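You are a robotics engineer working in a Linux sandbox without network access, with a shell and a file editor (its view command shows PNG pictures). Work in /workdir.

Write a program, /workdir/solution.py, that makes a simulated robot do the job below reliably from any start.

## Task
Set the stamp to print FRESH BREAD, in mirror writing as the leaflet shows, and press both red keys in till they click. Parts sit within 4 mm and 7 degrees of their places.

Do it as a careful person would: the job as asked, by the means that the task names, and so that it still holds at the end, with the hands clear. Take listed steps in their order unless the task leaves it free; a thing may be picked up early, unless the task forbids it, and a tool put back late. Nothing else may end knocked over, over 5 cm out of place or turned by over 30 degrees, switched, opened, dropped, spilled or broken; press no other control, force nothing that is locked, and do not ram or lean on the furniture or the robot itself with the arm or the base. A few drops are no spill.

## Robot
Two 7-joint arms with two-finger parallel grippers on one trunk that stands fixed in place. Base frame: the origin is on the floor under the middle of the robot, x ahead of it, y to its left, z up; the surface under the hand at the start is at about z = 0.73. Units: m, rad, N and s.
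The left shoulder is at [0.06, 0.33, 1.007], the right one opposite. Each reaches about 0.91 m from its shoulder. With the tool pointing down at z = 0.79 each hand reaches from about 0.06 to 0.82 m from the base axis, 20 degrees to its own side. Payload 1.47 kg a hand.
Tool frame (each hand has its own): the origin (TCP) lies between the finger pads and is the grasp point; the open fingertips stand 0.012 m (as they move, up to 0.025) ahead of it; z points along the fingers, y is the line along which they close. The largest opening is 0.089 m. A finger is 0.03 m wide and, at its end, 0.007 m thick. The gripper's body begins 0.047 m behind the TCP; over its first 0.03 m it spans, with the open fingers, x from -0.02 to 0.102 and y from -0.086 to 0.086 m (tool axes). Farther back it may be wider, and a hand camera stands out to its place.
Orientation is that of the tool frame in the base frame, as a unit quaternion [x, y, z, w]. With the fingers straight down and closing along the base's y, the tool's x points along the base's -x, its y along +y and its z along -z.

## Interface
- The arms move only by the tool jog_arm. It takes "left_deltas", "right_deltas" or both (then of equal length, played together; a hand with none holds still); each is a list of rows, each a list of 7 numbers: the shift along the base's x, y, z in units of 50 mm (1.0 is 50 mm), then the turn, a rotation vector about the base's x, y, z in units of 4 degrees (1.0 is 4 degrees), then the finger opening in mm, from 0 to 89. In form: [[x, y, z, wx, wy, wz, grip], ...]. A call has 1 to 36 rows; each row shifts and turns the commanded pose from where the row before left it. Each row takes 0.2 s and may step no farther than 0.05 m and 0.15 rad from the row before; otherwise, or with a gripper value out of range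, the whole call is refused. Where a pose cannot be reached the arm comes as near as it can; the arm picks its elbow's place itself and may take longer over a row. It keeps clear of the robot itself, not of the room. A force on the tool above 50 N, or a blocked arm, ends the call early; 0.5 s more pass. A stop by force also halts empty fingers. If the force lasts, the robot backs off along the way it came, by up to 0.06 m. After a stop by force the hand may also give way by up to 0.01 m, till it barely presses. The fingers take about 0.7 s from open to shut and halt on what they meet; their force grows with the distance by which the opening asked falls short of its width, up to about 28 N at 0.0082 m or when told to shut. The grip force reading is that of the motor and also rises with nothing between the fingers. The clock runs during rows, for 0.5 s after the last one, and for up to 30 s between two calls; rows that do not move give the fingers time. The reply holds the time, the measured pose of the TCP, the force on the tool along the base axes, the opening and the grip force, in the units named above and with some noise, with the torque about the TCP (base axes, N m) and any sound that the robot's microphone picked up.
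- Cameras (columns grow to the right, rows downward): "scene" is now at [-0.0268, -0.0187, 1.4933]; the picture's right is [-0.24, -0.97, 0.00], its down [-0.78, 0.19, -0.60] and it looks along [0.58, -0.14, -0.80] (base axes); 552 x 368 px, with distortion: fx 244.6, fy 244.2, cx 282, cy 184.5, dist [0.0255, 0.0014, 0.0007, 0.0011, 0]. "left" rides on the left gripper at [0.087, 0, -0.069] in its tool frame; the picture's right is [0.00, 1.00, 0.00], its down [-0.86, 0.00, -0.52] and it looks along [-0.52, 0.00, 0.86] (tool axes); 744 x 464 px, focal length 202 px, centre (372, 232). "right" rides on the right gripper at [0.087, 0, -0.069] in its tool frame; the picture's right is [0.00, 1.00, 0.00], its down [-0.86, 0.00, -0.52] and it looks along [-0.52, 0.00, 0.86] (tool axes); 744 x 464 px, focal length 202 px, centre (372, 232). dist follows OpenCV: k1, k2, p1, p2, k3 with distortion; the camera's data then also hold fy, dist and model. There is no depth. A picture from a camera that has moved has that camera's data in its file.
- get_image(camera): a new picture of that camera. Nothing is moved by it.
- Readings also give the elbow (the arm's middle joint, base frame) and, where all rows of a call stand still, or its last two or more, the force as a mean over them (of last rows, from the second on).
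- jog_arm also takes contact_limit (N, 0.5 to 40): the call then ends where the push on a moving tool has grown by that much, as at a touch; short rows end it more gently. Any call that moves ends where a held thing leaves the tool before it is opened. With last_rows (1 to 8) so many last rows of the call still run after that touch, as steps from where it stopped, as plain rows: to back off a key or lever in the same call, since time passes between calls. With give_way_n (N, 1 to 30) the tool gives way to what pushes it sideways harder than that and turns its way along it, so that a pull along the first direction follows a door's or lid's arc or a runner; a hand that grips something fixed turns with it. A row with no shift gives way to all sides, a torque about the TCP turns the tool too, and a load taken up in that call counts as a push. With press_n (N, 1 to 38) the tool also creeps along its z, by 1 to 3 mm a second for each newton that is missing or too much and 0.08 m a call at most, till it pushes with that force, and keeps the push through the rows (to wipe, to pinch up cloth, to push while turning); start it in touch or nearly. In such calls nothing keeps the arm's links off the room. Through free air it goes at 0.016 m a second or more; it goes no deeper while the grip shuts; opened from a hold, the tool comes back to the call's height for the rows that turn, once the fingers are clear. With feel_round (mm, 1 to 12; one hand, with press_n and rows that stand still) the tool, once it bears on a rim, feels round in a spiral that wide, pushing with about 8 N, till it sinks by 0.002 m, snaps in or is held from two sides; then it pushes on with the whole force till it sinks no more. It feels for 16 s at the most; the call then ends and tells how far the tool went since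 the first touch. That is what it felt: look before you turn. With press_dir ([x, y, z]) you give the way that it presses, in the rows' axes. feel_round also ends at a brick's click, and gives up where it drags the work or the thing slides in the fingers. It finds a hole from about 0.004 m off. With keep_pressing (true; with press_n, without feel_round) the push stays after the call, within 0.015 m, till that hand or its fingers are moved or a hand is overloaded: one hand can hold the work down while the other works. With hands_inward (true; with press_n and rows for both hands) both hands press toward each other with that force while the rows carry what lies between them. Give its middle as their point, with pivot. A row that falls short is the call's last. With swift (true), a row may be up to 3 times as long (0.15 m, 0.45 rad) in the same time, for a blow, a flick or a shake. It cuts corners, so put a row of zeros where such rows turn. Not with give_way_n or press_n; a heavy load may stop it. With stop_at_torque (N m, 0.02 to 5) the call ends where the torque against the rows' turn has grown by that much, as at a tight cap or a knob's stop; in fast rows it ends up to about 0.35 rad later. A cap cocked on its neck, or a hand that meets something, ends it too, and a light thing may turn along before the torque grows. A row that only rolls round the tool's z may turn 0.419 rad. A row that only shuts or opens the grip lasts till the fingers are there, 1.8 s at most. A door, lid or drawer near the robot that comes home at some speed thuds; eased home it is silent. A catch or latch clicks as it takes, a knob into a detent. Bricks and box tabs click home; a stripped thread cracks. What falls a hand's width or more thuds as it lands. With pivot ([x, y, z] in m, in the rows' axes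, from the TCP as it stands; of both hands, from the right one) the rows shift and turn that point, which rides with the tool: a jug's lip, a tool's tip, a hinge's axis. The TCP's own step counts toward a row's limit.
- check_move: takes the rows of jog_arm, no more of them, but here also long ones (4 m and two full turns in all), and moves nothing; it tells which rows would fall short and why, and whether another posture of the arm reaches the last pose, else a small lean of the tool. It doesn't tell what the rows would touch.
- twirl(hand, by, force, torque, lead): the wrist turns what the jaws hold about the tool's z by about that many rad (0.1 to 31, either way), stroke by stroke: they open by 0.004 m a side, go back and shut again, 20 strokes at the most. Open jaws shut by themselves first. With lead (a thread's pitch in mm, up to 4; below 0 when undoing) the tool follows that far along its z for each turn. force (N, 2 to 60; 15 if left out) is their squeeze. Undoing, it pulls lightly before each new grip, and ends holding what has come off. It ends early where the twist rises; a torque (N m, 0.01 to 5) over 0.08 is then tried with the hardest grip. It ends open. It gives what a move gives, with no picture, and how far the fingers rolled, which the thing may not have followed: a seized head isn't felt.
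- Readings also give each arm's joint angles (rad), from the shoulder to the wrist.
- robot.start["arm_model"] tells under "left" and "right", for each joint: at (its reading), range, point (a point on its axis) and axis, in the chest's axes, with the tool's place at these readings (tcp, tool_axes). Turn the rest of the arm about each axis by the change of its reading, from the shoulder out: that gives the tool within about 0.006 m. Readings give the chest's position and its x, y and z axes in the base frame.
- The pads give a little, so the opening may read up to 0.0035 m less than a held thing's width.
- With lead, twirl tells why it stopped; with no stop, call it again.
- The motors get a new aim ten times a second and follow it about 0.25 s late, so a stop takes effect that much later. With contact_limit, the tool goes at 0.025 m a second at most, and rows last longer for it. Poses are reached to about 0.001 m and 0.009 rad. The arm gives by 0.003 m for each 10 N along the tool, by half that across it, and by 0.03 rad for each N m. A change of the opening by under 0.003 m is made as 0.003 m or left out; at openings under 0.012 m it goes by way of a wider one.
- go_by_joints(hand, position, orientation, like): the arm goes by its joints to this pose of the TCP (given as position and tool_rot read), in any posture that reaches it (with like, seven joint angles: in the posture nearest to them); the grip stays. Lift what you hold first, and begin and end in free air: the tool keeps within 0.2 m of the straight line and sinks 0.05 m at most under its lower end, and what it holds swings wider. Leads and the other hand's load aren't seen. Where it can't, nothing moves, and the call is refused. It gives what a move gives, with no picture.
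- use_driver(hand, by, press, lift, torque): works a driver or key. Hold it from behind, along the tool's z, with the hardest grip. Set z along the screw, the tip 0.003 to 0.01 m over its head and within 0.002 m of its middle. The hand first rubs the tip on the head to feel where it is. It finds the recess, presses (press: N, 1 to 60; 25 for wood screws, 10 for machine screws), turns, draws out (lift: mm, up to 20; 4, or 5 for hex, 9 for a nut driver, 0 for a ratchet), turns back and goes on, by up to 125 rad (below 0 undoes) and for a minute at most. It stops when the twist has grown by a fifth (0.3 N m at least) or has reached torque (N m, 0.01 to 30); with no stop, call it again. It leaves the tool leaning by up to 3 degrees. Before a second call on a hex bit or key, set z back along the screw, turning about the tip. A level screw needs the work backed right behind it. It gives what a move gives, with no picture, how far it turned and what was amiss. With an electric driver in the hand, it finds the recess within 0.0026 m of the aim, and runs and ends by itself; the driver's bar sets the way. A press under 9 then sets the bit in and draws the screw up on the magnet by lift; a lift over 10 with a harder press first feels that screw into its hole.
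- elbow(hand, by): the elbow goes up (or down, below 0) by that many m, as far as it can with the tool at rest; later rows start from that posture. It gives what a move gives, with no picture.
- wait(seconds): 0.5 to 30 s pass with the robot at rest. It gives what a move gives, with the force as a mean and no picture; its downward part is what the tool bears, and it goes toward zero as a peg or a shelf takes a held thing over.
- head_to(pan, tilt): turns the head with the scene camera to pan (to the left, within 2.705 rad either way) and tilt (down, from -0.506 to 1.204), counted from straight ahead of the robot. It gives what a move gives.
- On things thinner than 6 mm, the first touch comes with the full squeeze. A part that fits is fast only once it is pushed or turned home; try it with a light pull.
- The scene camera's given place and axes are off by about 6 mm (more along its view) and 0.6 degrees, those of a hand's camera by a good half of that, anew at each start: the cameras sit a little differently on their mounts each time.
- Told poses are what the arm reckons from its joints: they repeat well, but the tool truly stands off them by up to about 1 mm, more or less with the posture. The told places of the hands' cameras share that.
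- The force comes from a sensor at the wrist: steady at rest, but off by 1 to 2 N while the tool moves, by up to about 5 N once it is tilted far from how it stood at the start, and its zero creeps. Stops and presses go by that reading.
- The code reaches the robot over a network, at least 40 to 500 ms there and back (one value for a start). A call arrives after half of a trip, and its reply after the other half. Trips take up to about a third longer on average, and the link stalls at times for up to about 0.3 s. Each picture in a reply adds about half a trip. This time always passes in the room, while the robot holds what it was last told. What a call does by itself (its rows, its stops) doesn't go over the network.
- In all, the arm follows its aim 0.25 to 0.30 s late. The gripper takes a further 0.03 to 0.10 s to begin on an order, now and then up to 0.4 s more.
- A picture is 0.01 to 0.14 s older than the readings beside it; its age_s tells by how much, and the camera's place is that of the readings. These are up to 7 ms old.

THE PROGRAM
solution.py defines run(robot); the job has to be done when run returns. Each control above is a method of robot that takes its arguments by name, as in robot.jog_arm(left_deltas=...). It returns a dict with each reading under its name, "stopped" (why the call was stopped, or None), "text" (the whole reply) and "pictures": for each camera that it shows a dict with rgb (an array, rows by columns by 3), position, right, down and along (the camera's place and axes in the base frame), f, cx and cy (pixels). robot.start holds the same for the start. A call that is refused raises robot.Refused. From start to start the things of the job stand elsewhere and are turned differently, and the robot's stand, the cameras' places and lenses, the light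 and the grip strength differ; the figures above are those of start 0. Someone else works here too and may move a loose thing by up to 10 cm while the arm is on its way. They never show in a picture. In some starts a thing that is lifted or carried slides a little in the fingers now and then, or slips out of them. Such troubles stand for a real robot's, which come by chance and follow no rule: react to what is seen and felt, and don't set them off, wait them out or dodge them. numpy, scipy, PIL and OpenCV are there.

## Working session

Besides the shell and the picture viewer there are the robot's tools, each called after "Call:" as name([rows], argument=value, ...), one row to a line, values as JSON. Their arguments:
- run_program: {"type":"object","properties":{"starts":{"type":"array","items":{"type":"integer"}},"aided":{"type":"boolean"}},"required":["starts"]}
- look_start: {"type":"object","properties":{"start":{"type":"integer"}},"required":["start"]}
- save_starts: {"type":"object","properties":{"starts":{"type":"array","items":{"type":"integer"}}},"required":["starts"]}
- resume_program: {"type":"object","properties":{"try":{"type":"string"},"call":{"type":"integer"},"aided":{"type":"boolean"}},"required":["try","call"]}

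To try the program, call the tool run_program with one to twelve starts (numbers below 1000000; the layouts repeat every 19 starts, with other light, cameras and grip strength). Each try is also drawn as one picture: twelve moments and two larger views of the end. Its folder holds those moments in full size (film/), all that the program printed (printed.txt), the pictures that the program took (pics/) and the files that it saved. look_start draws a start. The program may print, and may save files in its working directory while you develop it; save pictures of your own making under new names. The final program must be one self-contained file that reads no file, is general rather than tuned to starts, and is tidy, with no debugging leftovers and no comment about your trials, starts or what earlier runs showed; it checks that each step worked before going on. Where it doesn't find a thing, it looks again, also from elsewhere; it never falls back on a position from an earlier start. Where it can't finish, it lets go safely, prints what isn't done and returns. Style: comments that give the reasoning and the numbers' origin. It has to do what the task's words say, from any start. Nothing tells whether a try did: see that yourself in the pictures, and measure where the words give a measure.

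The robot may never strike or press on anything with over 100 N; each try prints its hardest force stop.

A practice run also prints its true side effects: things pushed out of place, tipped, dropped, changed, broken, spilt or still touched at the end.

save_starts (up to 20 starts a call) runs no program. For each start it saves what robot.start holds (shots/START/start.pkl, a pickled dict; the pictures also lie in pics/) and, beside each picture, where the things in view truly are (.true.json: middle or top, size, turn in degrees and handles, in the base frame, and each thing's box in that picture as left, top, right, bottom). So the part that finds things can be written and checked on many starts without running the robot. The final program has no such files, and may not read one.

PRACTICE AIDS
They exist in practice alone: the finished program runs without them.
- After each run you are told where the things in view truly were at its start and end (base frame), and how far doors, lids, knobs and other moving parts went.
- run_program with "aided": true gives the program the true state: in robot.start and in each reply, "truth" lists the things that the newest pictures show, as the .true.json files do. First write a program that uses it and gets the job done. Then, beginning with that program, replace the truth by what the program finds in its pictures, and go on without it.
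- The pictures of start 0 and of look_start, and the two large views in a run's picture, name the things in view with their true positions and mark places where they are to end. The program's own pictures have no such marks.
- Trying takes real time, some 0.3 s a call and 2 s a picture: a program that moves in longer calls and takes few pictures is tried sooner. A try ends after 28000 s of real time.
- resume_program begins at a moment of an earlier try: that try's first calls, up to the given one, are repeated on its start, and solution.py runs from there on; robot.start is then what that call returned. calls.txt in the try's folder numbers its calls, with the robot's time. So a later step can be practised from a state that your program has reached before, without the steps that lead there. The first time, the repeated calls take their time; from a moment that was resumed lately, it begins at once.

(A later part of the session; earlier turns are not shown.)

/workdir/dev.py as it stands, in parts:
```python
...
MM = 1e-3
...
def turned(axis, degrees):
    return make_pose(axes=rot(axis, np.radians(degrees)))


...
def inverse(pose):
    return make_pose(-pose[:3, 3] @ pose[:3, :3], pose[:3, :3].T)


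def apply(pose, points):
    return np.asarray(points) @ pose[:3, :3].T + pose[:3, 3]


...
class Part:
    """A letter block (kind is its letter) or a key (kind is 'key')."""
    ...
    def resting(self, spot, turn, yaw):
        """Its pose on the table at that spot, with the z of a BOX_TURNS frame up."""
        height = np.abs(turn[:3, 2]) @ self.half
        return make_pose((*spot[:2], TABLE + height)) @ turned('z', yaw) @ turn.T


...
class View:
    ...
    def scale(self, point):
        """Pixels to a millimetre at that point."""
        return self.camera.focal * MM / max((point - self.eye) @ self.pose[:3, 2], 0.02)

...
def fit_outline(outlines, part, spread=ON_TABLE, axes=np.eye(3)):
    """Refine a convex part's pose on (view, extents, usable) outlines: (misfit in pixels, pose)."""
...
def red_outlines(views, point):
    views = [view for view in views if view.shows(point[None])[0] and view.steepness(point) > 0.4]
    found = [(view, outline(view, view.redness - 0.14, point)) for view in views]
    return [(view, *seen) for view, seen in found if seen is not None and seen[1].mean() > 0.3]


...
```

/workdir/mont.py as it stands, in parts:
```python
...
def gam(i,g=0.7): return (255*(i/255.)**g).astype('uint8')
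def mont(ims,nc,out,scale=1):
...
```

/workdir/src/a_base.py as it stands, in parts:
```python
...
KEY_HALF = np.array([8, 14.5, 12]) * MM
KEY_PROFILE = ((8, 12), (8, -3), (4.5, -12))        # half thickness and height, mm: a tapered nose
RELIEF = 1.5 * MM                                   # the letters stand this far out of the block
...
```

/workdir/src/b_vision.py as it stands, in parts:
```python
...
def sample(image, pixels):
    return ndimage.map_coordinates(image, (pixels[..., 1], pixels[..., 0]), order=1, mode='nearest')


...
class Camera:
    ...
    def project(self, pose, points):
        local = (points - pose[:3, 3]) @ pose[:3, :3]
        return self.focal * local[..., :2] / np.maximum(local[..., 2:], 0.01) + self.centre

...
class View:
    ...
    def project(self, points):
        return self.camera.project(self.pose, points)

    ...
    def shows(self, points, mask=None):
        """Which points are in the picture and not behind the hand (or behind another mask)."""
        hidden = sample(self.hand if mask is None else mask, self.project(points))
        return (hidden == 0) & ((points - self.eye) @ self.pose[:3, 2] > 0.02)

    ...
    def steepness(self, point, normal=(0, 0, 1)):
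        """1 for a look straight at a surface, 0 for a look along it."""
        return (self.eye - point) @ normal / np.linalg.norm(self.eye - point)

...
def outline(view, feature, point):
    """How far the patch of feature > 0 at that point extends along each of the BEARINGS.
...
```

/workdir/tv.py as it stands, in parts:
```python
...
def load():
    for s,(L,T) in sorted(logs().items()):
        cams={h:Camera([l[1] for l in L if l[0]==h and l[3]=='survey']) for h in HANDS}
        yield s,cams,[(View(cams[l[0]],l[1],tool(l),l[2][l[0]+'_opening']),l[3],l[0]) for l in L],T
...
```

```bash
cd /workdir && cat src/b_vision.py
```

```text
# ---------------------------------------------------------------------------------------------
# Pictures
# ---------------------------------------------------------------------------------------------
# A hand camera in the tool frame as the task gives it; the columns are right, down and along.
NOMINAL_MOUNT = make_pose((0.087, 0, -0.069), rot('y', np.radians(-31.14)) @ rot('z', np.pi / 2))
# Straight stretches of one open finger's outline (tool frame, mm), bright side on the left as
# the camera sees them.  The last three are the white housing's rim in front of the linkage.
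FINGER_OUTLINE = np.array([
    (9.5, -44.0, 9.3, -9.6, -44.0, 9.2), (-13.1, -44.0, 7.8, -13.2, -44.0, -22.8),
    (15.6, -49.8, 9.6, 15.3, -45.7, 9.6), (16.8, -50.8, -4.0, 16.6, -50.8, 7.6),
    (9.1, -57.5, -24.2, 9.1, -57.4, -4.5), (9.0, -72.6, -44.3, 9.4, -63.5, -35.5),
    (7.2, -76.0, -53.5, 7.6, -76.4, -49.8), (25.2, -28.9, -47.8, 24.8, -33.2, -47.9),
    (24.9, -35.0, -48.2, 24.8, -38.4, -48.9), (24.8, -40.8, -49.6, 24.7, -43.2, -50.7),
]).reshape(-1, 2, 3) * MM


def sample(image, pixels):
    return ndimage.map_coordinates(image, (pixels[..., 1], pixels[..., 0]), order=1, mode='nearest')


def blurred(image, sigma):
    return cv2.GaussianBlur(image, (0, 0), sigma)


class Camera:
    """A hand camera: its lens, where it truly sits on the hand, and its colour cast."""

    def __init__(self, pictures):
        """Calibrate from pictures of the table taken with the fingers wide open."""
        self.focal = pictures[0]['f']
        self.centre = np.array([pictures[0]['cx'], pictures[0]['cy']]) - 0.5
        stack = np.array([picture['rgb'] for picture in pictures], np.float32)
        # The grey table fills most of each picture, so the median gives the cast.
        table = np.median(stack[:, 100:350:3, ::3] / (stack[:, 100:350:3, ::3, 1:2] + 1), (0, 1, 2))
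        self.balance = (table[1] / table).astype(np.float32)
        # The fingers are darker than all else: the brightest of the pictures leaves just them.
        self.mount, self.trusted = self.fit_mount(blurred(stack.mean(3).max(0), 0.7))

    def project(self, pose, points):
        local = (points - pose[:3, 3]) @ pose[:3, :3]
        return self.focal * local[..., :2] / np.maximum(local[..., 2:], 0.01) + self.centre

    def fit_mount(self, grey):
        """The mount is off by up to a centimetre, which the fingers' known outline reveals."""
        points, ahead = along(np.concatenate([FINGER_OUTLINE, FINGER_OUTLINE[:, ::-1] * (1, -1, 1)]))

        def contrast(mount):
            pixels = self.project(mount, points)
            normals = left_normals(self.project(mount, ahead) - pixels)
            return np.sum(sample(grey, pixels + 3 * normals) - sample(grey, pixels - 3 * normals))

        shifts = itertools.product(range(-8, 9, 2), range(-8, 9, 2), range(-16, 17, 2))
        mount = max((NOMINAL_MOUNT @ make_pose(np.array(shift) * MM) for shift in shifts),
                    key=contrast)
        for reach in (6, 3, 2):
            pixels = self.project(mount, points)
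            normals = left_normals(self.project(mount, ahead) - pixels)
            edges, found = find_edges(grey, pixels, normals, reach)

            def misfit(step):
                # The seventh number is how much sharpening or blur has moved all edges outward.
                off = np.sum((self.project(nudged(mount, step), points) - edges) * normals, 1)
                return (off[found] + step[6]) / 0.3

            step = best_step(misfit, (4, 4, 4, 0.3, 0.3, 0.3, 0.3))
            mount = nudged(mount, step)
        return mount, np.sum(np.abs(misfit(step)) < 1.5) > 0.6 * len(points)


def along(segments, count=8):
    """Points along line segments, and for each another one slightly ahead."""
    start, run = segments[:, :1], segments[:, 1:] - segments[:, :1]
    share = np.linspace(0, 1, count)[:, None]
    return (start + run * share).reshape(-1, 3), (start + run * (share + 0.01)).reshape(-1, 3)


def left_normals(tangents):
    normals = np.stack([tangents[:, 1], -tangents[:, 0]], 1)
    return normals / (np.linalg.norm(normals, axis=1, keepdims=True) + 1e-12)


def find_edges(image, pixels, normals, reach):
    """Where the image rises fastest within reach along each normal, and whether that is an edge."""
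    offsets = np.arange(-reach, reach + 0.01, 0.125)
    line = pixels[:, None] + offsets[:, None] * normals[:, None]
    rise = sample(image, line + normals[:, None]) - sample(image, line - normals[:, None])
    rise = ndimage.gaussian_filter1d(rise, 4, axis=1, mode='nearest')
    best = offsets[rise.argmax(1)]
    return pixels + best[:, None] * normals, (rise.max(1) > 5) & (np.abs(best) < reach)


class View:
    """One picture, with the camera's pose and the colour features that tell the things apart."""

    def __init__(self, camera, picture, tool, opening):
        self.camera, self.tool, self.pose = camera, tool, tool @ camera.mount
        self.eye = self.pose[:3, 3]
        self.rgb = blurred(picture['rgb'].astype(np.float32) * camera.balance, 0.7)
        red, green, blue = cv2.split(self.rgb)
        total = red + green + blue + 15
        self.light = red - 0.6 * blue       # blue letters against their blocks, even in shade
        self.warmth = red - blue            # wood and red against the grey rails and table
        self.blueness = (blue - np.maximum(red, green)) / total
        self.redness = np.minimum(red - 2 * green + blue, red - blue) / total
        self.hand = self.covered([apply(tool, corners(*box)) for box in finger_boxes(opening)])

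    def project(self, points):
        return self.camera.project(self.pose, points)

    def on_level(self, pixel, height):
        """The point at that height which a pixel shows; None above the horizon."""
        ray = self.pose[:3, :3] @ (*(pixel - self.camera.centre) / self.camera.focal, 1)
        return self.eye + ray * (height - self.eye[2]) / ray[2] if ray[2] < -0.1 else None

    def covered(self, bodies):
        """Mask of the picture's rim and of convex bodies given by their corners, with a margin."""
        mask = np.ones(self.light.shape, np.uint8)
        mask[1:-1, 1:-1] = 0
        for body in bodies:
            if np.min((body - self.eye) @ self.pose[:3, 2]) > 0:
                hull = cv2.convexHull(np.round(self.project(body)).astype(np.int32))
                cv2.fillConvexPoly(mask, hull, 1)
        return cv2.dilate(mask, np.ones((5, 5)))

    def shows(self, points, mask=None):
        """Which points are in the picture and not behind the hand (or behind another mask)."""
        hidden = sample(self.hand if mask is None else mask, self.project(points))
        return (hidden == 0) & ((points - self.eye) @ self.pose[:3, 2] > 0.02)

    def scale(self, point):
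        """Pixels to a millimetre at that point."""
        return self.camera.focal * MM / max((point - self.eye) @ self.pose[:3, 2], 0.02)

    def steepness(self, point, normal=(0, 0, 1)):
        """1 for a look straight at a surface, 0 for a look along it."""
        return (self.eye - point) @ normal / np.linalg.norm(self.eye - point)

    def blobs(self, mask, height, least, most):
        """Middles, at that height, of the mask's patches that measure least to most mm squared."""
        _, _, stats, middles = cv2.connectedComponentsWithStats(mask.astype(np.uint8))
        for area, middle in zip(stats[1:, cv2.CC_STAT_AREA], middles[1:]):
            point = self.on_level(middle, height)
            if point is not None and least < area / self.scale(point) ** 2 < most:
                yield point


ON_TABLE = (5, 5, 0, 0, 0, 10)      # spread for best_step of a thing that can only slide and turn


# ---------------------------------------------------------------------------------------------
# Finding letters
# ---------------------------------------------------------------------------------------------
def draw_letter(outline):
    """The letter's ink on a canvas of 40 x 40 mm, four pixels to the millimetre, y downward."""
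    rings = [np.array([pair.split(',') for pair in ring.split()], int) + 400
             for ring in outline.split('/')]
    ink = cv2.fillPoly(np.zeros((800, 800), np.float32), [np.int32(ring) for ring in rings], 1)
    return cv2.resize(ink[200:600, 200:600], (160, 160), interpolation=cv2.INTER_AREA)


INK = {letter: draw_letter(outline) for letter, outline in LETTERS.items()}
# Points on a block's face, at half the height of the relief.
FACE = np.array([(x * MM, y * MM, BLOCK_HALF[2] - RELIEF / 2)
                 for x in np.linspace(-11, 11, 19) for y in np.linspace(-13.5, 13.5, 23)])


def standardised(values):
    values = values - values.mean(-1, keepdims=True)
    return values / (values.std(-1, keepdims=True) + 1e-6)


def letter_look(letter, pose, view):
    """The brightness to expect at the FACE points: from aside, the relief widens the strokes."""
    sight = apply(inverse(pose), view.eye) - FACE.mean(0)
    shift = np.round(sight[1::-1] / max(sight[2], 0.01) * RELIEF / 2 * 4 / MM).clip(-12, 12)
    ink = np.maximum(*(np.roll(INK[letter], sign * shift.astype(int), (0, 1)) for sign in (1, -1)))
    blur = max(0.6, 1.2 / view.scale(pose[:3, 3]))
    return standardised(-sample(blurred(ink, 4 * blur), FACE[:, :2] * 4 / MM + 79.5))


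def fit_letter(views, letter, pose, spread=ON_TABLE, axes=np.eye(3)):
    """Refine a block's pose on its letter.  Returns the likeness (1 at best) and the pose."""
    face = apply(pose, FACE)
    steepness = {view: view.steepness(face.mean(0), pose[:3, 2])
                 for view in views if view.shows(face).mean() > 0.6}
    # A glancing view counts only where there is no clearly better one.
    enough = max(0.25, 0.7 * max(steepness.values(), default=0))
    looks = []
    for view in (view for view in steepness if steepness[view] > enough):
        shown = view.shows(face)
        looks.append((view, FACE[shown], standardised(letter_look(letter, pose, view)[shown])))
    if not looks:
        return 0, pose

    def misfits(step):
        return [standardised(sample(view.light, view.project(apply(nudged(pose, step, axes), at))))
                - look for view, at, look in looks]

    step = best_step(lambda step: np.concatenate(misfits(step)) / 0.5, spread, rounds=8)
    return np.median([1 - np.mean(miss ** 2) / 2 for miss in misfits(step)]), nudged(pose, step, axes)


def read_letter(views, view, middle):
    """Which upright letter has its ink centred at that point of a view: (likeness, Part)."""
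    yaws = np.arange(0, 360, 10)
    spins = rot('z', np.radians(yaws))
    guesses = []
    for letter, ink in INK.items():
        row, column = ndimage.center_of_mass(ink)
        centre = np.array([(column - 79.5) / 4 * MM, (row - 79.5) / 4 * MM, FACE[0, 2]])
        seen = sample(view.light, view.project(middle + (FACE - centre) @ spins.transpose(0, 2, 1)))
        look = standardised(-sample(blurred(ink, 5), FACE[:, :2] * 4 / MM + 79.5))
        likeness = standardised(seen) @ look / len(look)
        for i in np.flatnonzero((likeness >= np.roll(likeness, 1)) & (likeness > np.roll(likeness, -1))):
            guesses.append((likeness[i], letter, make_pose(middle - spins[i] @ centre, spins[i])))
    fits = [(*fit_letter(views, letter, pose), letter)
            for rough, letter, pose in sorted(guesses, key=lambda guess: -guess[0])[:5] if rough > 0.4]
    likeness, pose, letter = max(fits, key=lambda fit: fit[0], default=(0, None, ''))
    return likeness, Part(letter, pose)


# ---------------------------------------------------------------------------------------------
# Finding the table and the stamp
# ---------------------------------------------------------------------------------------------
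# The map covers all that the arms reach, in cells of 4 mm.
CELL = 4 * MM
MAP_ORIGIN = np.array([0.1, -0.9])
MAP = MAP_ORIGIN + CELL * np.moveaxis(np.mgrid[:270, :450], 0, -1)


def map_level(height):
    return np.dstack([MAP, np.full(MAP.shape[:2], height)])


def map_value(layer, points):
    cells = np.round((points[..., :2] - MAP_ORIGIN) / CELL).astype(int)
    return layer[cells[..., 0].clip(0, len(layer) - 1), cells[..., 1].clip(0, layer.shape[1] - 1)]


def bare_table(view):
    """The cells of the map in which this view shows bare table: wide, even and colourless."""
    grey = np.log(blurred(view.rgb.mean(2), 1.0) + 10)
    slope = np.hypot(*np.gradient(grey))
    colour = blurred(view.rgb, 1.0)
    tinted = np.ptp(colour, axis=2) > 0.22 * (colour.mean(2) + 10)
    even = (slope < 0.018) & ~tinted & (view.hand == 0)
    # Opening shuts narrow leaks through a faint edge, such as the leaflet's foot.
    even = cv2.morphologyEx(even.astype(np.uint8), cv2.MORPH_OPEN, np.ones((5, 5)))
    _, labels, stats, _ = cv2.connectedComponentsWithStats(even, connectivity=4)
    areas = stats[:, cv2.CC_STAT_AREA] * (np.arange(len(stats)) > 0)
    table = cv2.dilate((areas > 0.2 * areas.max())[labels].astype(np.uint8), np.ones((5, 5)))
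    cells = map_level(TABLE)
    return view.shows(cells) & (sample(table, view.project(cells)) > 0)


def find_stamp(views):
    """The stamp's rough pose: where two brown channels between grey rails end at a red wall."""
    cells = map_level(TABLE + RAIL)
    warm, red, count = np.zeros((3,) + MAP.shape[:2], np.float32)
    for view in views:
        pixels, shown = view.project(cells), view.shows(cells)
        warm += shown * np.clip(sample(view.warmth, pixels) / 20, 0, 1)
        red += shown * np.clip(sample(view.redness, pixels) / 0.2, 0, 1)
        count += shown
    warm, red = warm / np.maximum(count, 1), red / np.maximum(count, 1)
    ticks = np.moveaxis(np.mgrid[-25:26, -25:26], 0, -1) * CELL
    best = (0, None)
    for yaw in range(0, 360, 4):
        x, y = np.moveaxis(ticks @ rot('z', np.radians(yaw))[:2, :2], -1, 0)
        framed = np.abs(y) < FRAME_HALF_WIDTH
        body = framed & (np.abs(x) < ROW_END)
        rows = body & (np.abs(np.abs(y) - ROWS[0][1]) < ROW_HALF_WIDTH)
        wall = framed & (x > ROW_END) & (x < RED_WALL_BACK)
        # Both must hold, so a place is as good as the weaker of the two contrasts.
        fit = np.minimum(*(cv2.filter2D(layer, -1, np.float32(on / on.sum() - off / off.sum()))
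                           for layer, on, off in ((warm, rows, body & ~rows), (red, wall, body))))
        if fit.max() > best[0]:
            spot = MAP.reshape(-1, 2)[fit.argmax()]
            best = (fit.max(), make_pose((*spot, TABLE)) @ turned('z', yaw))
    return best[1] if best[0] > 0.25 else None


def stamp_edges():
    """Edges of the grey rails' top faces, each with the grey on its left as seen from above."""
    edges = [((ROW_END, y - 0.003), (ROW_END, y + 0.003)) for y in (-0.047, 0, 0.047)]
    for _, y in ROWS:
        low, high = y - ROW_HALF_WIDTH, y + ROW_HALF_WIDTH
        edges.append(((-ROW_END, low + 0.003), (-ROW_END, high - 0.003)))
        for x in (-0.064, -0.02, 0.024):
            edges += [((x + 0.04, low), (x, low)), ((x, high), (x + 0.04, high))]
    return np.array([((*a, RAIL), (*b, RAIL)) for a, b in edges])


def fit_stamp(views, pose, bodies, reaches=(4, 2, 2)):
    """Refine the stamp's pose on the edges that the bodies don't hide.

    Returns the pose, or None if the pictures don't bear it out.
    """
    points, ahead = along(stamp_edges())
    masks = [view.hand | view.covered(bodies) for view in views]
    for reach in reaches:
        sights, expected = [], 0
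        for view, mask in zip(views, masks):
            pixels = view.project(apply(pose, points))
            normals = left_normals(view.project(apply(pose, ahead)) - pixels)
            # Grey is far brighter in blue than the brown floor and the red wall are.
            edges, found = find_edges(view.rgb[..., 2], pixels, normals, reach)
            shown = view.shows(apply(pose, points), mask)
            expected += shown.sum()
            sights.append((view, points[shown & found], edges[shown & found], normals[shown & found]))

        def misfit(step):
            return np.concatenate([
                np.sum((view.project(apply(nudged(pose, step), marks)) - edges) * normals, 1)
                for view, marks, edges, normals in sights]) / 0.4

        step = best_step(misfit, (1, 1, 0, 0, 0, 0.5), rounds=4)
        agreeing = np.sum(np.abs(misfit(step)) < 3)
        pose = nudged(pose, step)
    fit_stamp.info = (int(agreeing), int(expected), round(float(np.median(np.abs(misfit(step*0)))*.4),2))
    return pose if agreeing >= max(12, 0.5 * expected) else None


# ---------------------------------------------------------------------------------------------
# Finding keys
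# ---------------------------------------------------------------------------------------------
BEARINGS = rot('z', np.radians(np.arange(0, 360, 15)))[:, :2, 0]


def outline(view, feature, point):
    """How far the patch of feature > 0 at that point extends along each of the BEARINGS.

    Returns the extents and which of them the hand doesn't cut short, or None if there is no patch.
    """
    radius, zoom = int(40 * view.scale(point)) + 4, 3
    ticks = np.arange(-radius, radius, 1 / zoom)
    pixels = view.project(point) + np.dstack(np.meshgrid(ticks, ticks))
    labels, _ = ndimage.label(sample(feature, pixels) > 0)
    core = labels[np.linalg.norm(pixels - view.project(point), axis=2) < radius / 4]
    if np.mean(core > 0) < 0.25:
        return None
    patch = labels == np.bincount(core[core > 0]).argmax()
    rim = pixels[patch & ~ndimage.binary_erosion(patch)]
    extents = rim @ BEARINGS.T
    return extents.max(0), sample(view.hand, rim[extents.argmax(0)]) == 0


def fit_outline(outlines, part, spread=ON_TABLE, axes=np.eye(3)):
    """Refine a convex part's pose on (view, extents, usable) outlines: (misfit in pixels, pose)."""
    def misfit(step):
        # The seventh number is how much blur has swollen the patches.
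        points = apply(nudged(part.pose, step, axes), part.corners)
        return np.concatenate([((view.project(points) @ BEARINGS.T).max(0) + step[6] - extents)[usable]
                               for view, extents, usable in outlines]) / 0.5

    step = best_step(misfit, (*spread, 0.5))
    return np.mean(np.minimum(np.abs(misfit(step)) * 0.5, 3)), nudged(part.pose, step, axes)


def red_outlines(views, point):
    views = [view for view in views if view.shows(point[None])[0] and view.steepness(point) > 0.4]
    found = [(view, outline(view, view.redness - 0.14, point)) for view in views]
    return [(view, *seen) for view, seen in found if seen is not None and seen[1].mean() > 0.3]


def read_key(views, middle):
    """Try a key in every way that it can rest at that spot.  Returns (misfit, Part), best first."""
    outlines = red_outlines(views, middle)
    if not outlines:
        return []
    fits = []
    # On its side, on its nose, on its head, on one end.
    for turn in (turned('y', 90), np.eye(4), turned('y', 180), turned('x', 90)):
        for yaw in range(0, 180 if abs(turn[2, 2]) > 0.5 else 360, 45):
            key = Part('key', None)
            key.pose = key.resting(middle, turn, yaw)
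            misfit, key.pose = fit_outline(outlines, key, (8, 8, 0, 0, 0, 30))
            fits.append((misfit, key))
    return sorted(fits, key=lambda fit: fit[0])
```

```bash
cd /workdir && cat tv.py t5.py build.py ik.py mont.py
```

```text
"""offline helpers: views from the logs"""
import subprocess,sys,pickle,time; subprocess.run([sys.executable,'build.py','dev.py'])
from dev import *; from data import logs; from mont import *
np.set_printoptions(precision=2,suppress=True,linewidth=170)
def tool(l): return make_pose(l[2][l[0]+'_position'],Rotation.from_quat(l[2][l[0]+'_tool_rot']).as_matrix())
def load():
    for s,(L,T) in sorted(logs().items()):
        cams={h:Camera([l[1] for l in L if l[0]==h and l[3]=='survey']) for h in HANDS}
        yield s,cams,[(View(cams[l[0]],l[1],tool(l),l[2][l[0]+'_opening']),l[3],l[0]) for l in L],T
def yaw(p): return np.degrees(np.arctan2(p[1,0],p[0,0]))
def wrap(a): return (a+180)%360-180
from tv import *
import dev
def show(fits,t):
    m,k=fits[0]; nose=-k.pose[:3,2]; rival=next(f for f in fits if f[1].pose[:3,2]@k.pose[:3,2]<.7 or abs(f[1].pose[:3,0]@k.pose[:3,0])<.7)
    return '%.2f/%.2f d%.1f %s%.0f'%(m,rival[0],np.linalg.norm(k.pose[:2,3]-t['centre'][:2])*1e3,'' if abs(k.pose[2,0])>.9 else 'REST ',wrap(np.degrees(np.arctan2(nose[1],nose[0]))-t['yaw']))
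A=list(load()); pickle.dump([(s,[(v.tool,t) for v,t,h in V]) for s,c,V,T in A],open('/tmp/x.pkl','wb'))
for s,cams,V,T in A:
    sv=[v for v,t,h in V if t=='survey']
    for t in T:
        if 'key' not in t['name']: continue
        c=np.array(t['centre'])+[.002,-.002,0]; t0=time.time(); hv=[v for v,tag,h in V if tag==t]
        print(s,len(red_outlines(sv,c)),'survey',show(read_key(sv,c),t),'| hover',show(read_key(hv,c),t) if hv else '','| both',show(read_key(sv+hv,c),t),round(time.time()-t0,1))
# shape fit
O=[]
for s,cams,V,T in A:
    for t in T:
        if 'key' in t['name']:
            vs=[v for v,tag,h in V if tag==t or tag=='cal']; c=np.array(t['centre']); o=[o for o in red_outlines(vs,c) if o[0].scale(c)>1.1 and o[2].all()]
            k=Part('key',None); k.pose=k.resting(c,turned('y',90),t['yaw']+180); 
            if -k.pose[:2,2]@[np.cos(np.radians(t['yaw'])),np.sin(np.radians(t['yaw']))]<0: k.pose=k.resting(c,turned('y',90),t['yaw'])
            O+=[([x],k.pose) for x in o]
for sh in (-1,-3,-5):
    r=[]
    for nw in (3,4,4.5,5,6):
        dev.KEY_PROFILE=((8,12),(8,sh),(nw,-12)); r.append(np.mean([fit_outline(o,Part('key',p))[0] for o,p in O]))
    print(sh,np.array(r)*100,len(O))
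import glob,sys
open('solution.py' if len(sys.argv)<2 else sys.argv[1],'w').write(''.join(open(f).read() for f in sorted(glob.glob('src/?_*.py'))))
import numpy as np
from scipy.spatial.transform import Rotation
def rot(axis, a):
    a = np.asarray(a, float); c, s = np.cos(a), np.sin(a)
    i, j = {'x': (1, 2), 'y': (2, 0), 'z': (0, 1)}[axis]
    R = np.zeros(a.shape + (3, 3)); R[..., 3 - i - j, 3 - i - j] = 1
    R[..., i, i] = R[..., j, j] = c; R[..., j, i] = s; R[..., i, j] = -s
    return R
UPPER = np.array([.0525, 0, .293]); FORE = np.array([-.0775, 0, .3425]); WRIST = np.array([-.076, 0, .2468])
LO=np.array([-3.054,-2.02,-3.054,-.05,-3.054,-1.658,-3.054]);HI=np.array([3.054,2.059,3.054,3.159,3.054,3.106,3.054])
class Arm:
    def __init__(s,h):
        s.side = 1 if h=='left' else -1
        s.S = np.array([.06, .33*s.side, 1.007]); s.sign=np.array([-s.side,1]*3+[-s.side])
    def fk(s,q):
        t=np.asarray(q)*s.sign
        R3=rot('z',t[...,0])@rot('y',t[...,1])@rot('z',t[...,2]); E=s.S+R3@UPPER
        R4=R3@rot('y',t[...,3]); W=E+R4@FORE
        R6=R4@rot('z',t[...,4])@rot('y',t[...,5])
        return W+R6@WRIST, R6@rot('z',t[...,6]+np.pi), E, W
    def ik(s,p,R,t5=np.radians(np.arange(-120,121,6.))):
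        d=(p-s.S)@R; rho=np.hypot(d[0],d[1]); az=np.arctan2(d[1],d[0])
        lu,lf=np.linalg.norm(UPPER),np.linalg.norm(FORE); bend=np.arctan2(UPPER[0],UPPER[2])-np.arctan2(FORE[0],FORE[2])
        psi=np.zeros_like(t5)
        for _ in range(8):
            v=np.stack([-rho*np.cos(psi),rho*np.sin(psi),d[2]+0*psi],-1)-WRIST
            c=((v**2).sum(-1)-lu**2-lf**2)/(2*lu*lf)
            q4=bend+np.arccos(np.clip(c,-1,1))
            v4=UPPER@rot('y',q4)+FORE
            psi=np.arcsin(np.clip(-v4[:,0]*np.sin(t5)/rho,-1,1))
        t7=-psi-az
        q6=np.arctan2(v4[:,0]*np.cos(t5),v4[:,2])-np.arctan2(v[:,0],v[:,2])
        R3=R@rot('z',-t7-np.pi)@rot('y',-q6)@rot('z',-t5)@rot('y',-q4)
        out=[]
        for k in (1,-1):
            q2=k*np.arccos(np.clip(R3[:,2,2],-1,1)); t1=np.arctan2(k*R3[:,1,2],k*R3[:,0,2]); t3=np.arctan2(k*R3[:,2,1],-k*R3[:,2,0])
            out.append(np.stack([t1,q2,t3,q4,t5,q6,t7],-1))
        q=((np.concatenate(out)+np.pi)%(2*np.pi)-np.pi)*s.sign
        P,Rr,E,W=s.fk(q)
        ok=(np.linalg.norm(P-p,axis=1)<1e-3)&(np.abs(Rr-R).max((1,2))<5e-3)&((q>LO+.12)&(q<HI-.12)).all(1)&(q[:,3]>.62)
        return q[ok],E[ok],W[ok]
    def best(s,p,R):
        q,E,W=s.ik(np.asarray(p,float),R)
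        if not len(q): return None
        c=q[:,2]**2+.3*q[:,4]**2+.1*q[:,0]**2+(100*np.maximum(0,E[:,1]-.36) if s.side>0 else 0)
        return q[c.argmin()]
def down(yaw,lean=0):
    return rot('z',np.radians(yaw))@rot('y',np.radians(180-lean))
if __name__=='__main__':
    import pickle,time
    np.set_printoptions(precision=3,suppress=True)
    st=pickle.load(open('shots/0/start.pkl','rb'))
    for h in ('left','right'):
        a=Arm(h); p,R,E,W=a.fk(st[h+'_joint angles']); print(p,st[h+'_position'],E,st[h+'_elbow'])
        t=time.time(); q,E,W=a.ik(p,R); print(time.time()-t,len(q),q[np.abs(q-st[h+'_joint angles']).sum(1).argmin()],st[h+'_joint angles'])
        for yaw in range(0,360,45): print(yaw,a.best([.6,0,.8],down(yaw)),a.best([.6,0,.8],down(yaw,31)))
import cv2,numpy as np
def gam(i,g=0.7): return (255*(i/255.)**g).astype('uint8')
def mont(ims,nc,out,scale=1):
    ims=list(ims)
    H=max(i.shape[0] for i in ims);W=max(i.shape[1] for i in ims)
    ims=[cv2.copyMakeBorder(i if i.ndim==3 else cv2.cvtColor(i,cv2.COLOR_GRAY2RGB),0,H-i.shape[0],0,W-i.shape[1],0) for i in ims]
    while len(ims)%nc: ims.append(ims[0]*0)
    m=np.vstack([np.hstack(ims[r:r+nc]) for r in range(0,len(ims),nc)])
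    if scale!=1: m=cv2.resize(m,None,fx=scale,fy=scale,interpolation=cv2.INTER_CUBIC if scale>1 else cv2.INTER_AREA)
    cv2.imwrite(out,m[...,::-1])
```

```bash
cd /workdir && cat > t6.py <<'EOF'
from tv import *
ims=[]
for s,cams,V,T in load():
    sv=[v for v,t,h in V if t=='survey']
    for t in T:
        if 'key' not in t['name']: continue
        c=np.array(t['centre'])
        o=[]
        for v in sv:
            if v.shows(c[None])[0]:
                px=v.project(c); 
                o.append((round(v.steepness(c),2),round(float(sample(v.redness,px[None])[0]),2), outline(v,v.redness-.14,c) is not None))
        print(s,t['name'],c,o)
EOF
python3 t6.py; cat data.py; sed -n 1,30p truth_all.txt
```

```text
0 red lock key [ 0.41 -0.33  0.74] []
0 red lock key [0.54 0.08 0.74] [(np.float64(0.84), 0.3, True), (np.float64(0.64), 0.32, True)]
1 red lock key [ 0.77 -0.28  0.74] [(np.float64(0.66), 0.35, True), (np.float64(0.95), 0.35, True)]
1 red lock key [0.64 0.05 0.74] [(np.float64(0.74), 0.32, True), (np.float64(0.79), 0.31, True), (np.float64(0.63), 0.33, True), (np.float64(0.66), 0.32, True)]
2 red lock key [ 0.56 -0.12  0.74] [(np.float64(0.57), 0.33, True), (np.float64(0.54), 0.27, True), (np.float64(0.91), 0.34, True), (np.float64(0.79), 0.33, True)]
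2 red lock key [0.71 0.18 0.74] [(np.float64(0.75), 0.34, True), (np.float64(0.99), 0.33, True), (np.float64(0.47), 0.31, True), (np.float64(0.51), 0.31, True)]
4 red lock key [ 0.82 -0.25  0.74] [(np.float64(0.93), 0.33, True)]
4 red lock key [0.68 0.21 0.74] [(np.float64(0.8), 0.35, True), (np.float64(0.98), 0.34, True), (np.float64(0.46), 0.34, True), (np.float64(0.49), 0.3, True)]
5 red lock key [ 0.76 -0.18  0.74] [(np.float64(0.45), 0.38, True), (np.float64(0.52), 0.29, True), (np.float64(0.69), 0.36, True), (np.float64(0.97), 0.35, True)]
5 red lock key [ 0.74 -0.13  0.74] [(np.float64(0.5), 0.32, True), (np.float64(0.57), 0.31, True), (np.float64(0.69), 0.36, True), (np.float64(0.93), 0.35, True)]
6 red lock key [ 0.68 -0.2   0.74] [(np.float64(0.47), 0.32, True), (np.float64(0.5), 0.27, True), (np.float64(0.79), 0.37, True), (np.float64(0.98), 0.36, True)]
6 red lock key [0.49 0.06 0.74] [(np.float64(0.84), 0.33, True), (np.float64(0.65), 0.34, True)]
8 red lock key [ 0.55 -0.09  0.74] [(np.float64(0.62), 0.34, True), (np.float64(0.57), 0.34, True), (np.float64(0.86), 0.35, True)]
8 red lock key [0.71 0.15 0.74] [(np.float64(0.75), 0.34, True), (np.float64(0.96), 0.36, True), (np.float64(0.49), 0.31, True), (np.float64(0.54), 0.3, True)]
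13 red lock key [0.77 0.11 0.74] [(np.float64(0.64), 0.34, True), (np.float64(0.89), 0.33, True), (np.float64(0.5), 0.35, True), (np.float64(0.6), 0.33, True)]
13 red lock key [ 0.74 -0.17  0.74] [(np.float64(0.47), 0.32, True), (np.float64(0.53), 0.26, True), (np.float64(0.7), 0.36, True), (np.float64(0.97), 0.34, True)]
15 red lock key [ 0.48 -0.31  0.74] [(np.float64(0.92), 0.35, True)]
15 red lock key [0.68 0.07 0.74] [(np.float64(0.72), 0.35, True), (np.float64(0.83), 0.32, True), (np.float64(0.58), 0.35, True), (np.float64(0.64), 0.34, True)]
17 red lock key [0.6  0.3  0.74] [(np.float64(0.89), 0.34, True), (np.float64(0.86), 0.32, True)]
17 red lock key [0.67 0.25 0.74] [(np.float64(0.82), 0.35, True), (np.float64(0.97), 0.34, True)]
import pickle,glob,re
def logs():
    out={}
    for f in sorted(glob.glob('runs/005_*/log.pkl')+glob.glob('runs/006_*/log.pkl')):
        out[int(re.search(r'start(\d+)',f).group(1))]=pickle.load(open(f,'rb'))
    return out
--- 0 15
   letter a block [0.589, -0.471, 0.744] [0.024, 0.03, 0.027] -41.0 0 [0.73, 0.757] 
   letter b block [0.73, -0.055, 0.744] [0.024, 0.03, 0.027] 71.0 0 [0.73, 0.757] 
   letter d block [0.587, -0.235, 0.744] [0.024, 0.03, 0.027] -158.0 0 [0.73, 0.757] 
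   letter e block [0.63, -0.398, 0.744] [0.024, 0.03, 0.027] 166.0 0 [0.73, 0.757] 
   letter e block [0.718, -0.004, 0.744] [0.024, 0.03, 0.027] -158.0 0 [0.73, 0.757] 
   letter f block [0.735, 0.129, 0.744] [0.024, 0.03, 0.027] -127.0 0 [0.73, 0.757] 
   letter h block [0.692, -0.378, 0.744] [0.024, 0.03, 0.027] 71.0 0 [0.73, 0.757] 
   letter n block [0.555, -0.302, 0.744] [0.024, 0.03, 0.027] -1.0 0 [0.73, 0.757] 
   letter p block [0.555, 0.184, 0.744] [0.024, 0.03, 0.027] -84.0 0 [0.73, 0.757] 
   letter r block [0.506, -0.048, 0.744] [0.024, 0.03, 0.027] -49.0 0 [0.73, 0.757] 
   letter r block [0.4, 0.009, 0.744] [0.024, 0.03, 0.027] 153.0 0 [0.73, 0.757] 
   letter s block [0.668, -0.225, 0.744] [0.024, 0.03, 0.027] 133.0 0 [0.73, 0.757] 
   red lock key [0.407, -0.333, 0.738] [0.016, 0.029, 0.024] 175.0 90 [0.73, 0.746] 
   red lock key [0.544, 0.076, 0.738] [0.016, 0.029, 0.024] -150.0 90 [0.73, 0.746] 
   word stamp [0.609, -0.062, 0.749] [0.166, 0.112, 0.038] -87.0 0 [0.73, 0.768] 
--- 1 15
   letter a block [0.833, 0.071, 0.744] [0.024, 0.03, 0.027] -175.0 0 [0.73, 0.757] 
   letter b block [0.731, -0.137, 0.744] [0.024, 0.03, 0.027] 56.0 0 [0.73, 0.757] 
   letter d block [0.669, -0.242, 0.744] [0.024, 0.03, 0.027] -95.0 0 [0.73, 0.757] 
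   letter e block [0.477, -0.096, 0.744] [0.024, 0.03, 0.027] 92.0 0 [0.73, 0.757] 
   letter e block [0.725, 0.234, 0.744] [0.024, 0.03, 0.027] 21.0 0 [0.73, 0.757] 
   letter f block [0.779, 0.23, 0.744] [0.024, 0.03, 0.027] -116.0 0 [0.73, 0.757] 
   letter h block [0.48, -0.259, 0.744] [0.024, 0.03, 0.027] 78.0 0 [0.73, 0.757] 
   letter n block [0.655, -0.152, 0.744] [0.024, 0.03, 0.027] -1.0 0 [0.73, 0.757] 
   letter p block [0.655, 0.334, 0.744] [0.024, 0.03, 0.027] -84.0 0 [0.73, 0.757] 
   letter r block [0.737, 0.321, 0.744] [0.024, 0.03, 0.027] 36.0 0 [0.73, 0.757] 
   letter r block [0.627, 0.404, 0.744] [0.024, 0.03, 0.027] 53.0 0 [0.73, 0.757] 
   letter s block [0.773, 0.167, 0.744] [0.024, 0.03, 0.027] 63.0 0 [0.73, 0.757] 
   red lock key [0.772, -0.277, 0.738] [0.016, 0.029, 0.024] 65.0 90 [0.73, 0.746] 
```

```bash
cd /workdir && sed -i 's/^def show(fits,t):/def show(fits,t):\n    if not fits: return "none"/' t5.py && python3 t5.py
```

```text
0 0 survey none | hover 0.30/0.37 d3.0 -179 | both 0.30/0.37 d3.0 -179 0.1
0 2 survey 0.34/0.88 d0.3 3 | hover 0.27/0.36 d2.6 -180 | both 0.45/0.81 d0.2 2 0.2
1 1 survey 0.31/0.40 d0.8 2 | hover 0.26/0.33 d0.4 -0 | both 0.40/0.52 d0.3 0 0.1
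1 4 survey 0.49/0.76 d0.7 0 | hover 0.32/0.39 d0.4 1 | both 0.46/0.83 d0.6 1 0.2
2 4 survey 0.59/1.18 d1.1 -0 | hover 0.43/0.50 d3.6 -179 | both 0.60/1.03 d1.3 0 0.2
2 4 survey 0.54/1.15 d0.7 -0 | hover 0.44/0.51 d2.0 -179 | both 0.58/1.02 d0.4 -1 0.3
4 1 survey 0.30/0.50 d0.2 -3 | hover 0.44/0.44 d0.7 -2 | both 0.43/0.51 d0.3 -2 0.1
4 4 survey 0.50/1.20 d0.7 -1 | hover 0.32/0.41 d2.4 -179 | both 0.57/1.06 d0.2 -0 0.2
5 4 survey 1.60/1.94 d1.4 -4 | hover 0.31/0.34 d1.0 -0 | both 1.37/1.73 d0.4 -3 0.2
5 4 survey 1.54/1.60 d2.4 -5 | hover 0.36/0.40 d0.9 -1 | both 1.23/1.51 d1.5 -3 0.3
6 4 survey 1.06/1.52 d0.7 1 | hover 0.41/0.48 d0.9 -1 | both 1.02/1.44 d0.3 0 0.3
6 2 survey 0.60/0.79 d0.2 1 | hover 0.57/0.58 d1.6 REST -178 | both 0.61/0.82 d0.4 1 0.2
8 3 survey 0.64/1.24 d1.3 1 | hover 0.37/0.44 d2.3 -179 | both 0.66/1.22 d0.9 1 0.2
8 4 survey 0.77/1.41 d0.8 -1 | hover 0.34/0.40 d0.7 2 | both 0.78/1.31 d0.4 -1 0.2
13 4 survey 0.71/1.18 d0.5 -1 | hover 0.33/0.34 d1.1 -1 | both 0.67/1.28 d0.7 -2 0.3
13 4 survey 0.64/1.36 d0.6 0 | hover 0.35/0.36 d0.5 0 | both 0.63/1.31 d0.4 0 0.3
15 1 survey 0.34/0.47 d1.4 -2 | hover 0.31/0.39 d2.5 -179 | both 0.45/0.71 d0.8 1 0.2
15 4 survey 0.41/1.09 d1.5 0 | hover 0.37/0.44 d2.7 179 | both 0.59/1.04 d1.2 -0 0.3
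17 2 survey 0.39/0.54 d0.7 -1 | hover 0.39/0.46 d0.2 1 | both 0.43/0.57 d0.4 0 0.2
17 2 survey 0.35/0.68 d1.2 -2 | hover 0.31/0.38 d1.8 -179 | both 0.42/0.61 d0.9 -2 0.2
-1 [41.81 43.33 45.7  48.97 58.83] 24
-3 [39.85 41.66 44.7  48.26 58.34] 24
-5 [39.36 40.13 43.03 47.16 57.75] 24
```

```bash
cd /workdir && cat > t6.py <<'EOF'
from tv import *
import dev
ims=[]
R=[]
for s,cams,V,T in load():
    for t in T:
        if 'key' not in t['name']: continue
        c=np.array(t['centre'])
        k=Part('key',None); k.pose=k.resting(c,turned('y',90),t['yaw']+180)
        if -k.pose[:2,2]@[np.cos(np.radians(t['yaw'])),np.sin(np.radians(t['yaw']))]<0: k.pose=k.resting(c,turned('y',90),t['yaw'])
        for v,tag,h in V:
            if v.shows(k.pose[:3,3][None])[0] and v.shows(apply(k.pose,k.corners)).all():
                d=apply(inverse(k.pose),v.eye); d/=np.linalg.norm(d)
                if abs(d[1])>.6: R.append((v.scale(c),v,k.pose.copy(),s))
R.sort(key=lambda r:-r[0])
for sc,v,p,s in R[:12]:
    k=Part('key',p); o=red_outlines([v],p[:3,3]); 
    if not o: continue
    m,p=fit_outline(o,k)
    px=v.project(p[:3,3]); r=26*sc; z=240/(2*r)
    M=np.array([[z,0,120-z*px[0]],[0,z,120-z*px[1]]]); im=gam(cv2.warpAffine(np.clip(v.rgb,0,255),M,(240,240),flags=cv2.INTER_CUBIC).clip(0,255)).copy()
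    for q in v.project(apply(p,k.corners)): cv2.circle(im,tuple(np.int32(M@[*q,1])),1,(0,255,0),-1)
    ims.append(im); print(s,round(sc,2),round(m,2))
mont(ims,4,'v/a.png')
EOF
python3 t6.py
```

```text
17 1.37 0.44
2 1.34 0.32
8 1.26 0.44
15 1.23 0.33
8 1.21 0.44
5 1.2 0.31
5 1.16 0.37
13 1.14 0.45
5 1.12 0.52
13 1.08 0.4
4 1.08 0.18
13 1.07 0.36
```

View /workdir/v/a.png

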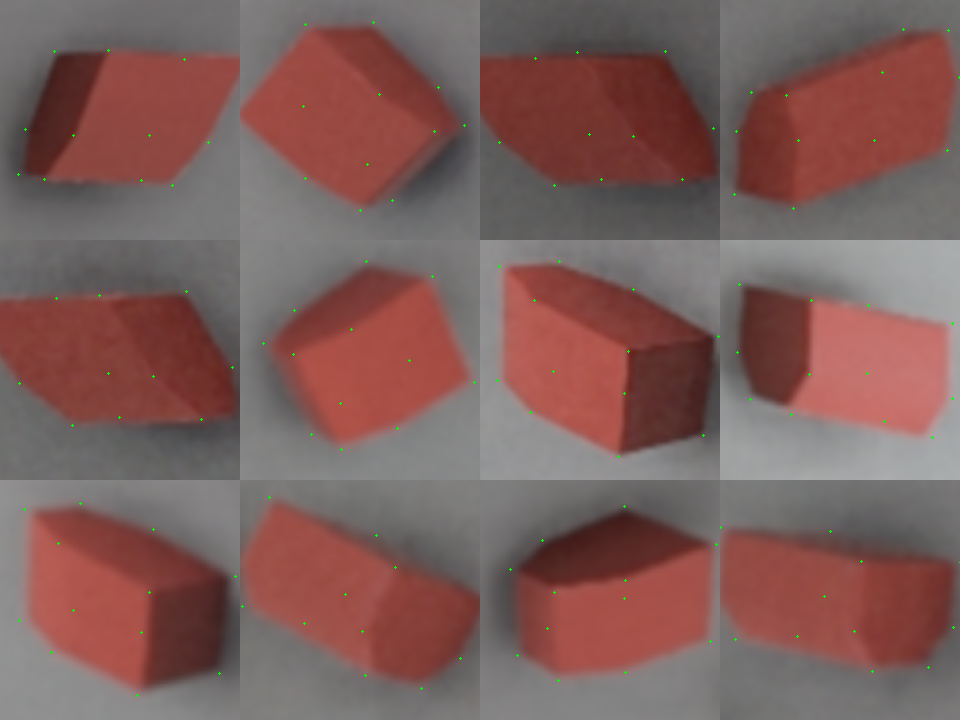

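```bash
cd /workdir && cat > t6.py <<'EOF'
from tv import *
import dev
from scipy.optimize import minimize
O=[]
for s,cams,V,T in load():
    for t in T:
        if 'key' not in t['name']: continue
        c=np.array(t['centre'])
        k=Part('key',None); k.pose=k.resting(c,turned('y',90),t['yaw']+180)
        if -k.pose[:2,2]@[np.cos(np.radians(t['yaw'])),np.sin(np.radians(t['yaw']))]<0: k.pose=k.resting(c,turned('y',90),t['yaw'])
        for v,tag,h in V:
            if v.scale(c)>1.0 and v.shows(apply(k.pose,k.corners)).all():
                o=red_outlines([v],c)
                if o and o[0][2].all():
                    m,p=fit_outline(o,k)
                    if m<.6: O.append((o,p))
print(len(O))
def cost(x):
    sh,nw,ny,hx,hy,hz=x
    r=[]
    for o,p in O[::2]:
        k=Part('key',p); k.corners=np.array([(sx*a*MM,sy*b*MM,z*MM) for a,b,z in ((hx,hy,hz),(hx,hy,sh),(nw,ny,-hz)) for sx in (1,-1) for sy in (1,-1)])
        r.append(fit_outline(o,k,(2,2,0,0,0,3))[0])
    return np.mean(r)
for x0 in ([-6,4,14.5],[-6,4,12]):
    r=minimize(lambda x:cost([*x,8,14.5,12]),x0,method='Nelder-Mead',options=dict(maxfev=70,initial_simplex=np.array(x0)+np.vstack([np.zeros(3),np.eye(3)*1.5])))
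    print(r.x,r.fun)
print(cost([-3,4.5,14.5,8,14.5,12]))
EOF
time python3 t6.py
```

```text
103
[-3.72  3.44 14.41] 0.3393593731678166
[-3.66  3.44 14.41] 0.339380215487504
0.38659210921620013
real	0m17.079s
user	0m15.451s
sys	0m1.488s
```

```bash
cd /workdir && sed -i 's/KEY_PROFILE = ((8, 12), (8, -3), (4.5, -12))  /KEY_PROFILE = ((8, 12), (8, -4), (3.5, -12))  /' src/a_base.py && python3 - <<'EOF'
import re,numpy as np,pickle
txt=open('truth_all.txt').read().split('--- ')[1:]
for b in txt:
    L=b.strip().split('\n'); P=[];st=None
    for l in L[1:]:
        m=re.match(r'\s*(.*?) \[(.*?)\] \[.*?\] (\S+)',l); p=eval('['+m.group(2)+']')
        if 'stamp' in m.group(1): st=(p[:2],m.group(3))
        else: P.append(p)
    P=np.array(P); s=pickle.load(open('shots/%s/start.pkl'%L[0].split()[0],'rb'))
    print(L[0],'x %.2f %.2f y %.2f %.2f'%(P[:,0].min(),P[:,0].max(),P[:,1].min(),P[:,1].max()),st,np.round(s['left_position'],2),np.round(s['right_position'],2),np.round(s['left_tool_rot'],1),np.round(s['right_tool_rot'],1))
EOF
python3 - <<'EOF'
import sys; sys.path.insert(0,'/workdir')
import pickle,os; os.chdir('/workdir')
from mont import *
ims=[gam(pickle.load(open('shots/%d/start.pkl'%s,'rb'))['pictures']['scene']['rgb']) for s in range(0,19) if s not in (0,1,2,4,5,6,8)]
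mont(ims,3,'v/a.png',0.9)
EOF
```

```text
0 15 x 0.40 0.73 y -0.47 0.18 ([0.609, -0.062], '-87.0') [0.37 0.12 1.07] [ 0.4  -0.23  1.06] [0. 1. 0. 0.] [-0.  1.  0.  0.]
1 15 x 0.48 0.83 y -0.28 0.40 ([0.573, 0.201], '-18.0') [0.45 0.24 1.01] [ 0.46 -0.08  1.03] [ 0.  1. -0.  0.] [0. 1. 0. 0.]
2 15 x 0.48 0.77 y -0.35 0.23 ([0.692, -0.117], '-160.0') [0.49 0.22 0.98] [ 0.41 -0.21  1.08] [-0.  1.  0.  0.] [-0.  1.  0.  0.]
3 15 x 0.44 0.73 y -0.19 0.42 ([0.596, 0.064], '-86.0') [0.43 0.18 1.  ] [ 0.44 -0.15  1.07] [-0.  1.  0.  0.] [0. 1. 0. 0.]
4 16 x 0.44 0.82 y -0.45 0.38 ([0.623, 0.025], '-24.0') [0.41 0.22 1.07] [ 0.45 -0.21  0.98] [0. 1. 0. 0.] [0. 1. 0. 0.]
5 15 x 0.52 0.81 y -0.34 0.35 ([0.573, -0.001], '-38.0') [0.41 0.21 1.09] [ 0.44 -0.14  1.02] [0. 1. 0. 0.] [0. 1. 0. 0.]
6 15 x 0.39 0.83 y -0.34 0.27 ([0.591, -0.085], '-17.0') [0.45 0.11 1.03] [ 0.41 -0.21  1.08] [-0.  1.  0.  0.] [-0.  1.  0.  0.]
7 15 x 0.48 0.78 y -0.27 0.28 ([0.612, -0.029], '-95.0') [0.44 0.14 1.05] [ 0.41 -0.21  1.09] [-0.  1.  0.  0.] [0. 1. 0. 0.]
8 15 x 0.55 0.81 y -0.30 0.27 ([0.494, 0.071], '123.0') [0.43 0.18 1.06] [ 0.43 -0.16  1.05] [-0.  1. -0.  0.] [0. 1. 0. 0.]
9 16 x 0.41 0.75 y -0.45 0.37 ([0.61, 0.062], '91.0') [0.41 0.22 1.09] [ 0.43 -0.16  1.05] [-0.  1.  0.  0.] [0. 1. 0. 0.]
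10 16 x 0.44 0.72 y -0.40 0.39 ([0.592, 0.106], '-90.0') [0.44 0.34 1.04] [ 0.54 -0.08  1.02] [-0.  1.  0.  0.] [-0.  1.  0.  0.]
11 15 x 0.40 0.73 y -0.42 0.23 ([0.6, -0.018], '-71.0') [0.46 0.2  1.06] [ 0.42 -0.19  1.05] [0. 1. 0. 0.] [-0.  1.  0.  0.]
12 16 x 0.55 0.76 y -0.49 0.41 ([0.482, -0.019], '153.0') [0.46 0.24 1.01] [ 0.44 -0.13  0.98] [0. 1. 0. 0.] [ 0.  1. -0.  0.]
13 16 x 0.54 0.82 y -0.55 0.27 ([0.544, -0.063], '90.0') [0.44 0.13 1.04] [ 0.5  -0.36  1.  ] [ 0.  1.  0. -0.] [0. 1. 0. 0.]
14 15 x 0.35 0.82 y -0.33 0.28 ([0.578, -0.048], '-104.0') [0.43 0.17 1.05] [ 0.43 -0.17  1.03] [0. 1. 0. 0.] [0. 1. 0. 0.]
15 16 x 0.44 0.85 y -0.55 0.23 ([0.685, -0.118], '157.0') [0.59 0.2  0.98] [ 0.46 -0.27  1.02] [-0.  1.  0.  0.] [0. 1. 0. 0.]
16 16 x 0.46 0.79 y -0.45 0.43 ([0.528, 0.003], '22.0') [0.37 0.13 1.08] [ 0.42 -0.2   1.03] [0. 1. 0. 0.] [-0.  1.  0.  0.]
17 16 x 0.34 0.76 y -0.34 0.42 ([0.578, 0.121], '-91.0') [0.32 0.64 1.04] [ 0.45 -0.11  1.01] [0. 1. 0. 0.] [-0.  1.  0.  0.]
18 15 x 0.42 0.82 y -0.38 0.26 ([0.553, -0.027], '-8.0') [0.43 0.16 1.04] [ 0.41 -0.21  1.08] [-0.  1.  0.  0.] [-0.  1.  0.  0.]
```

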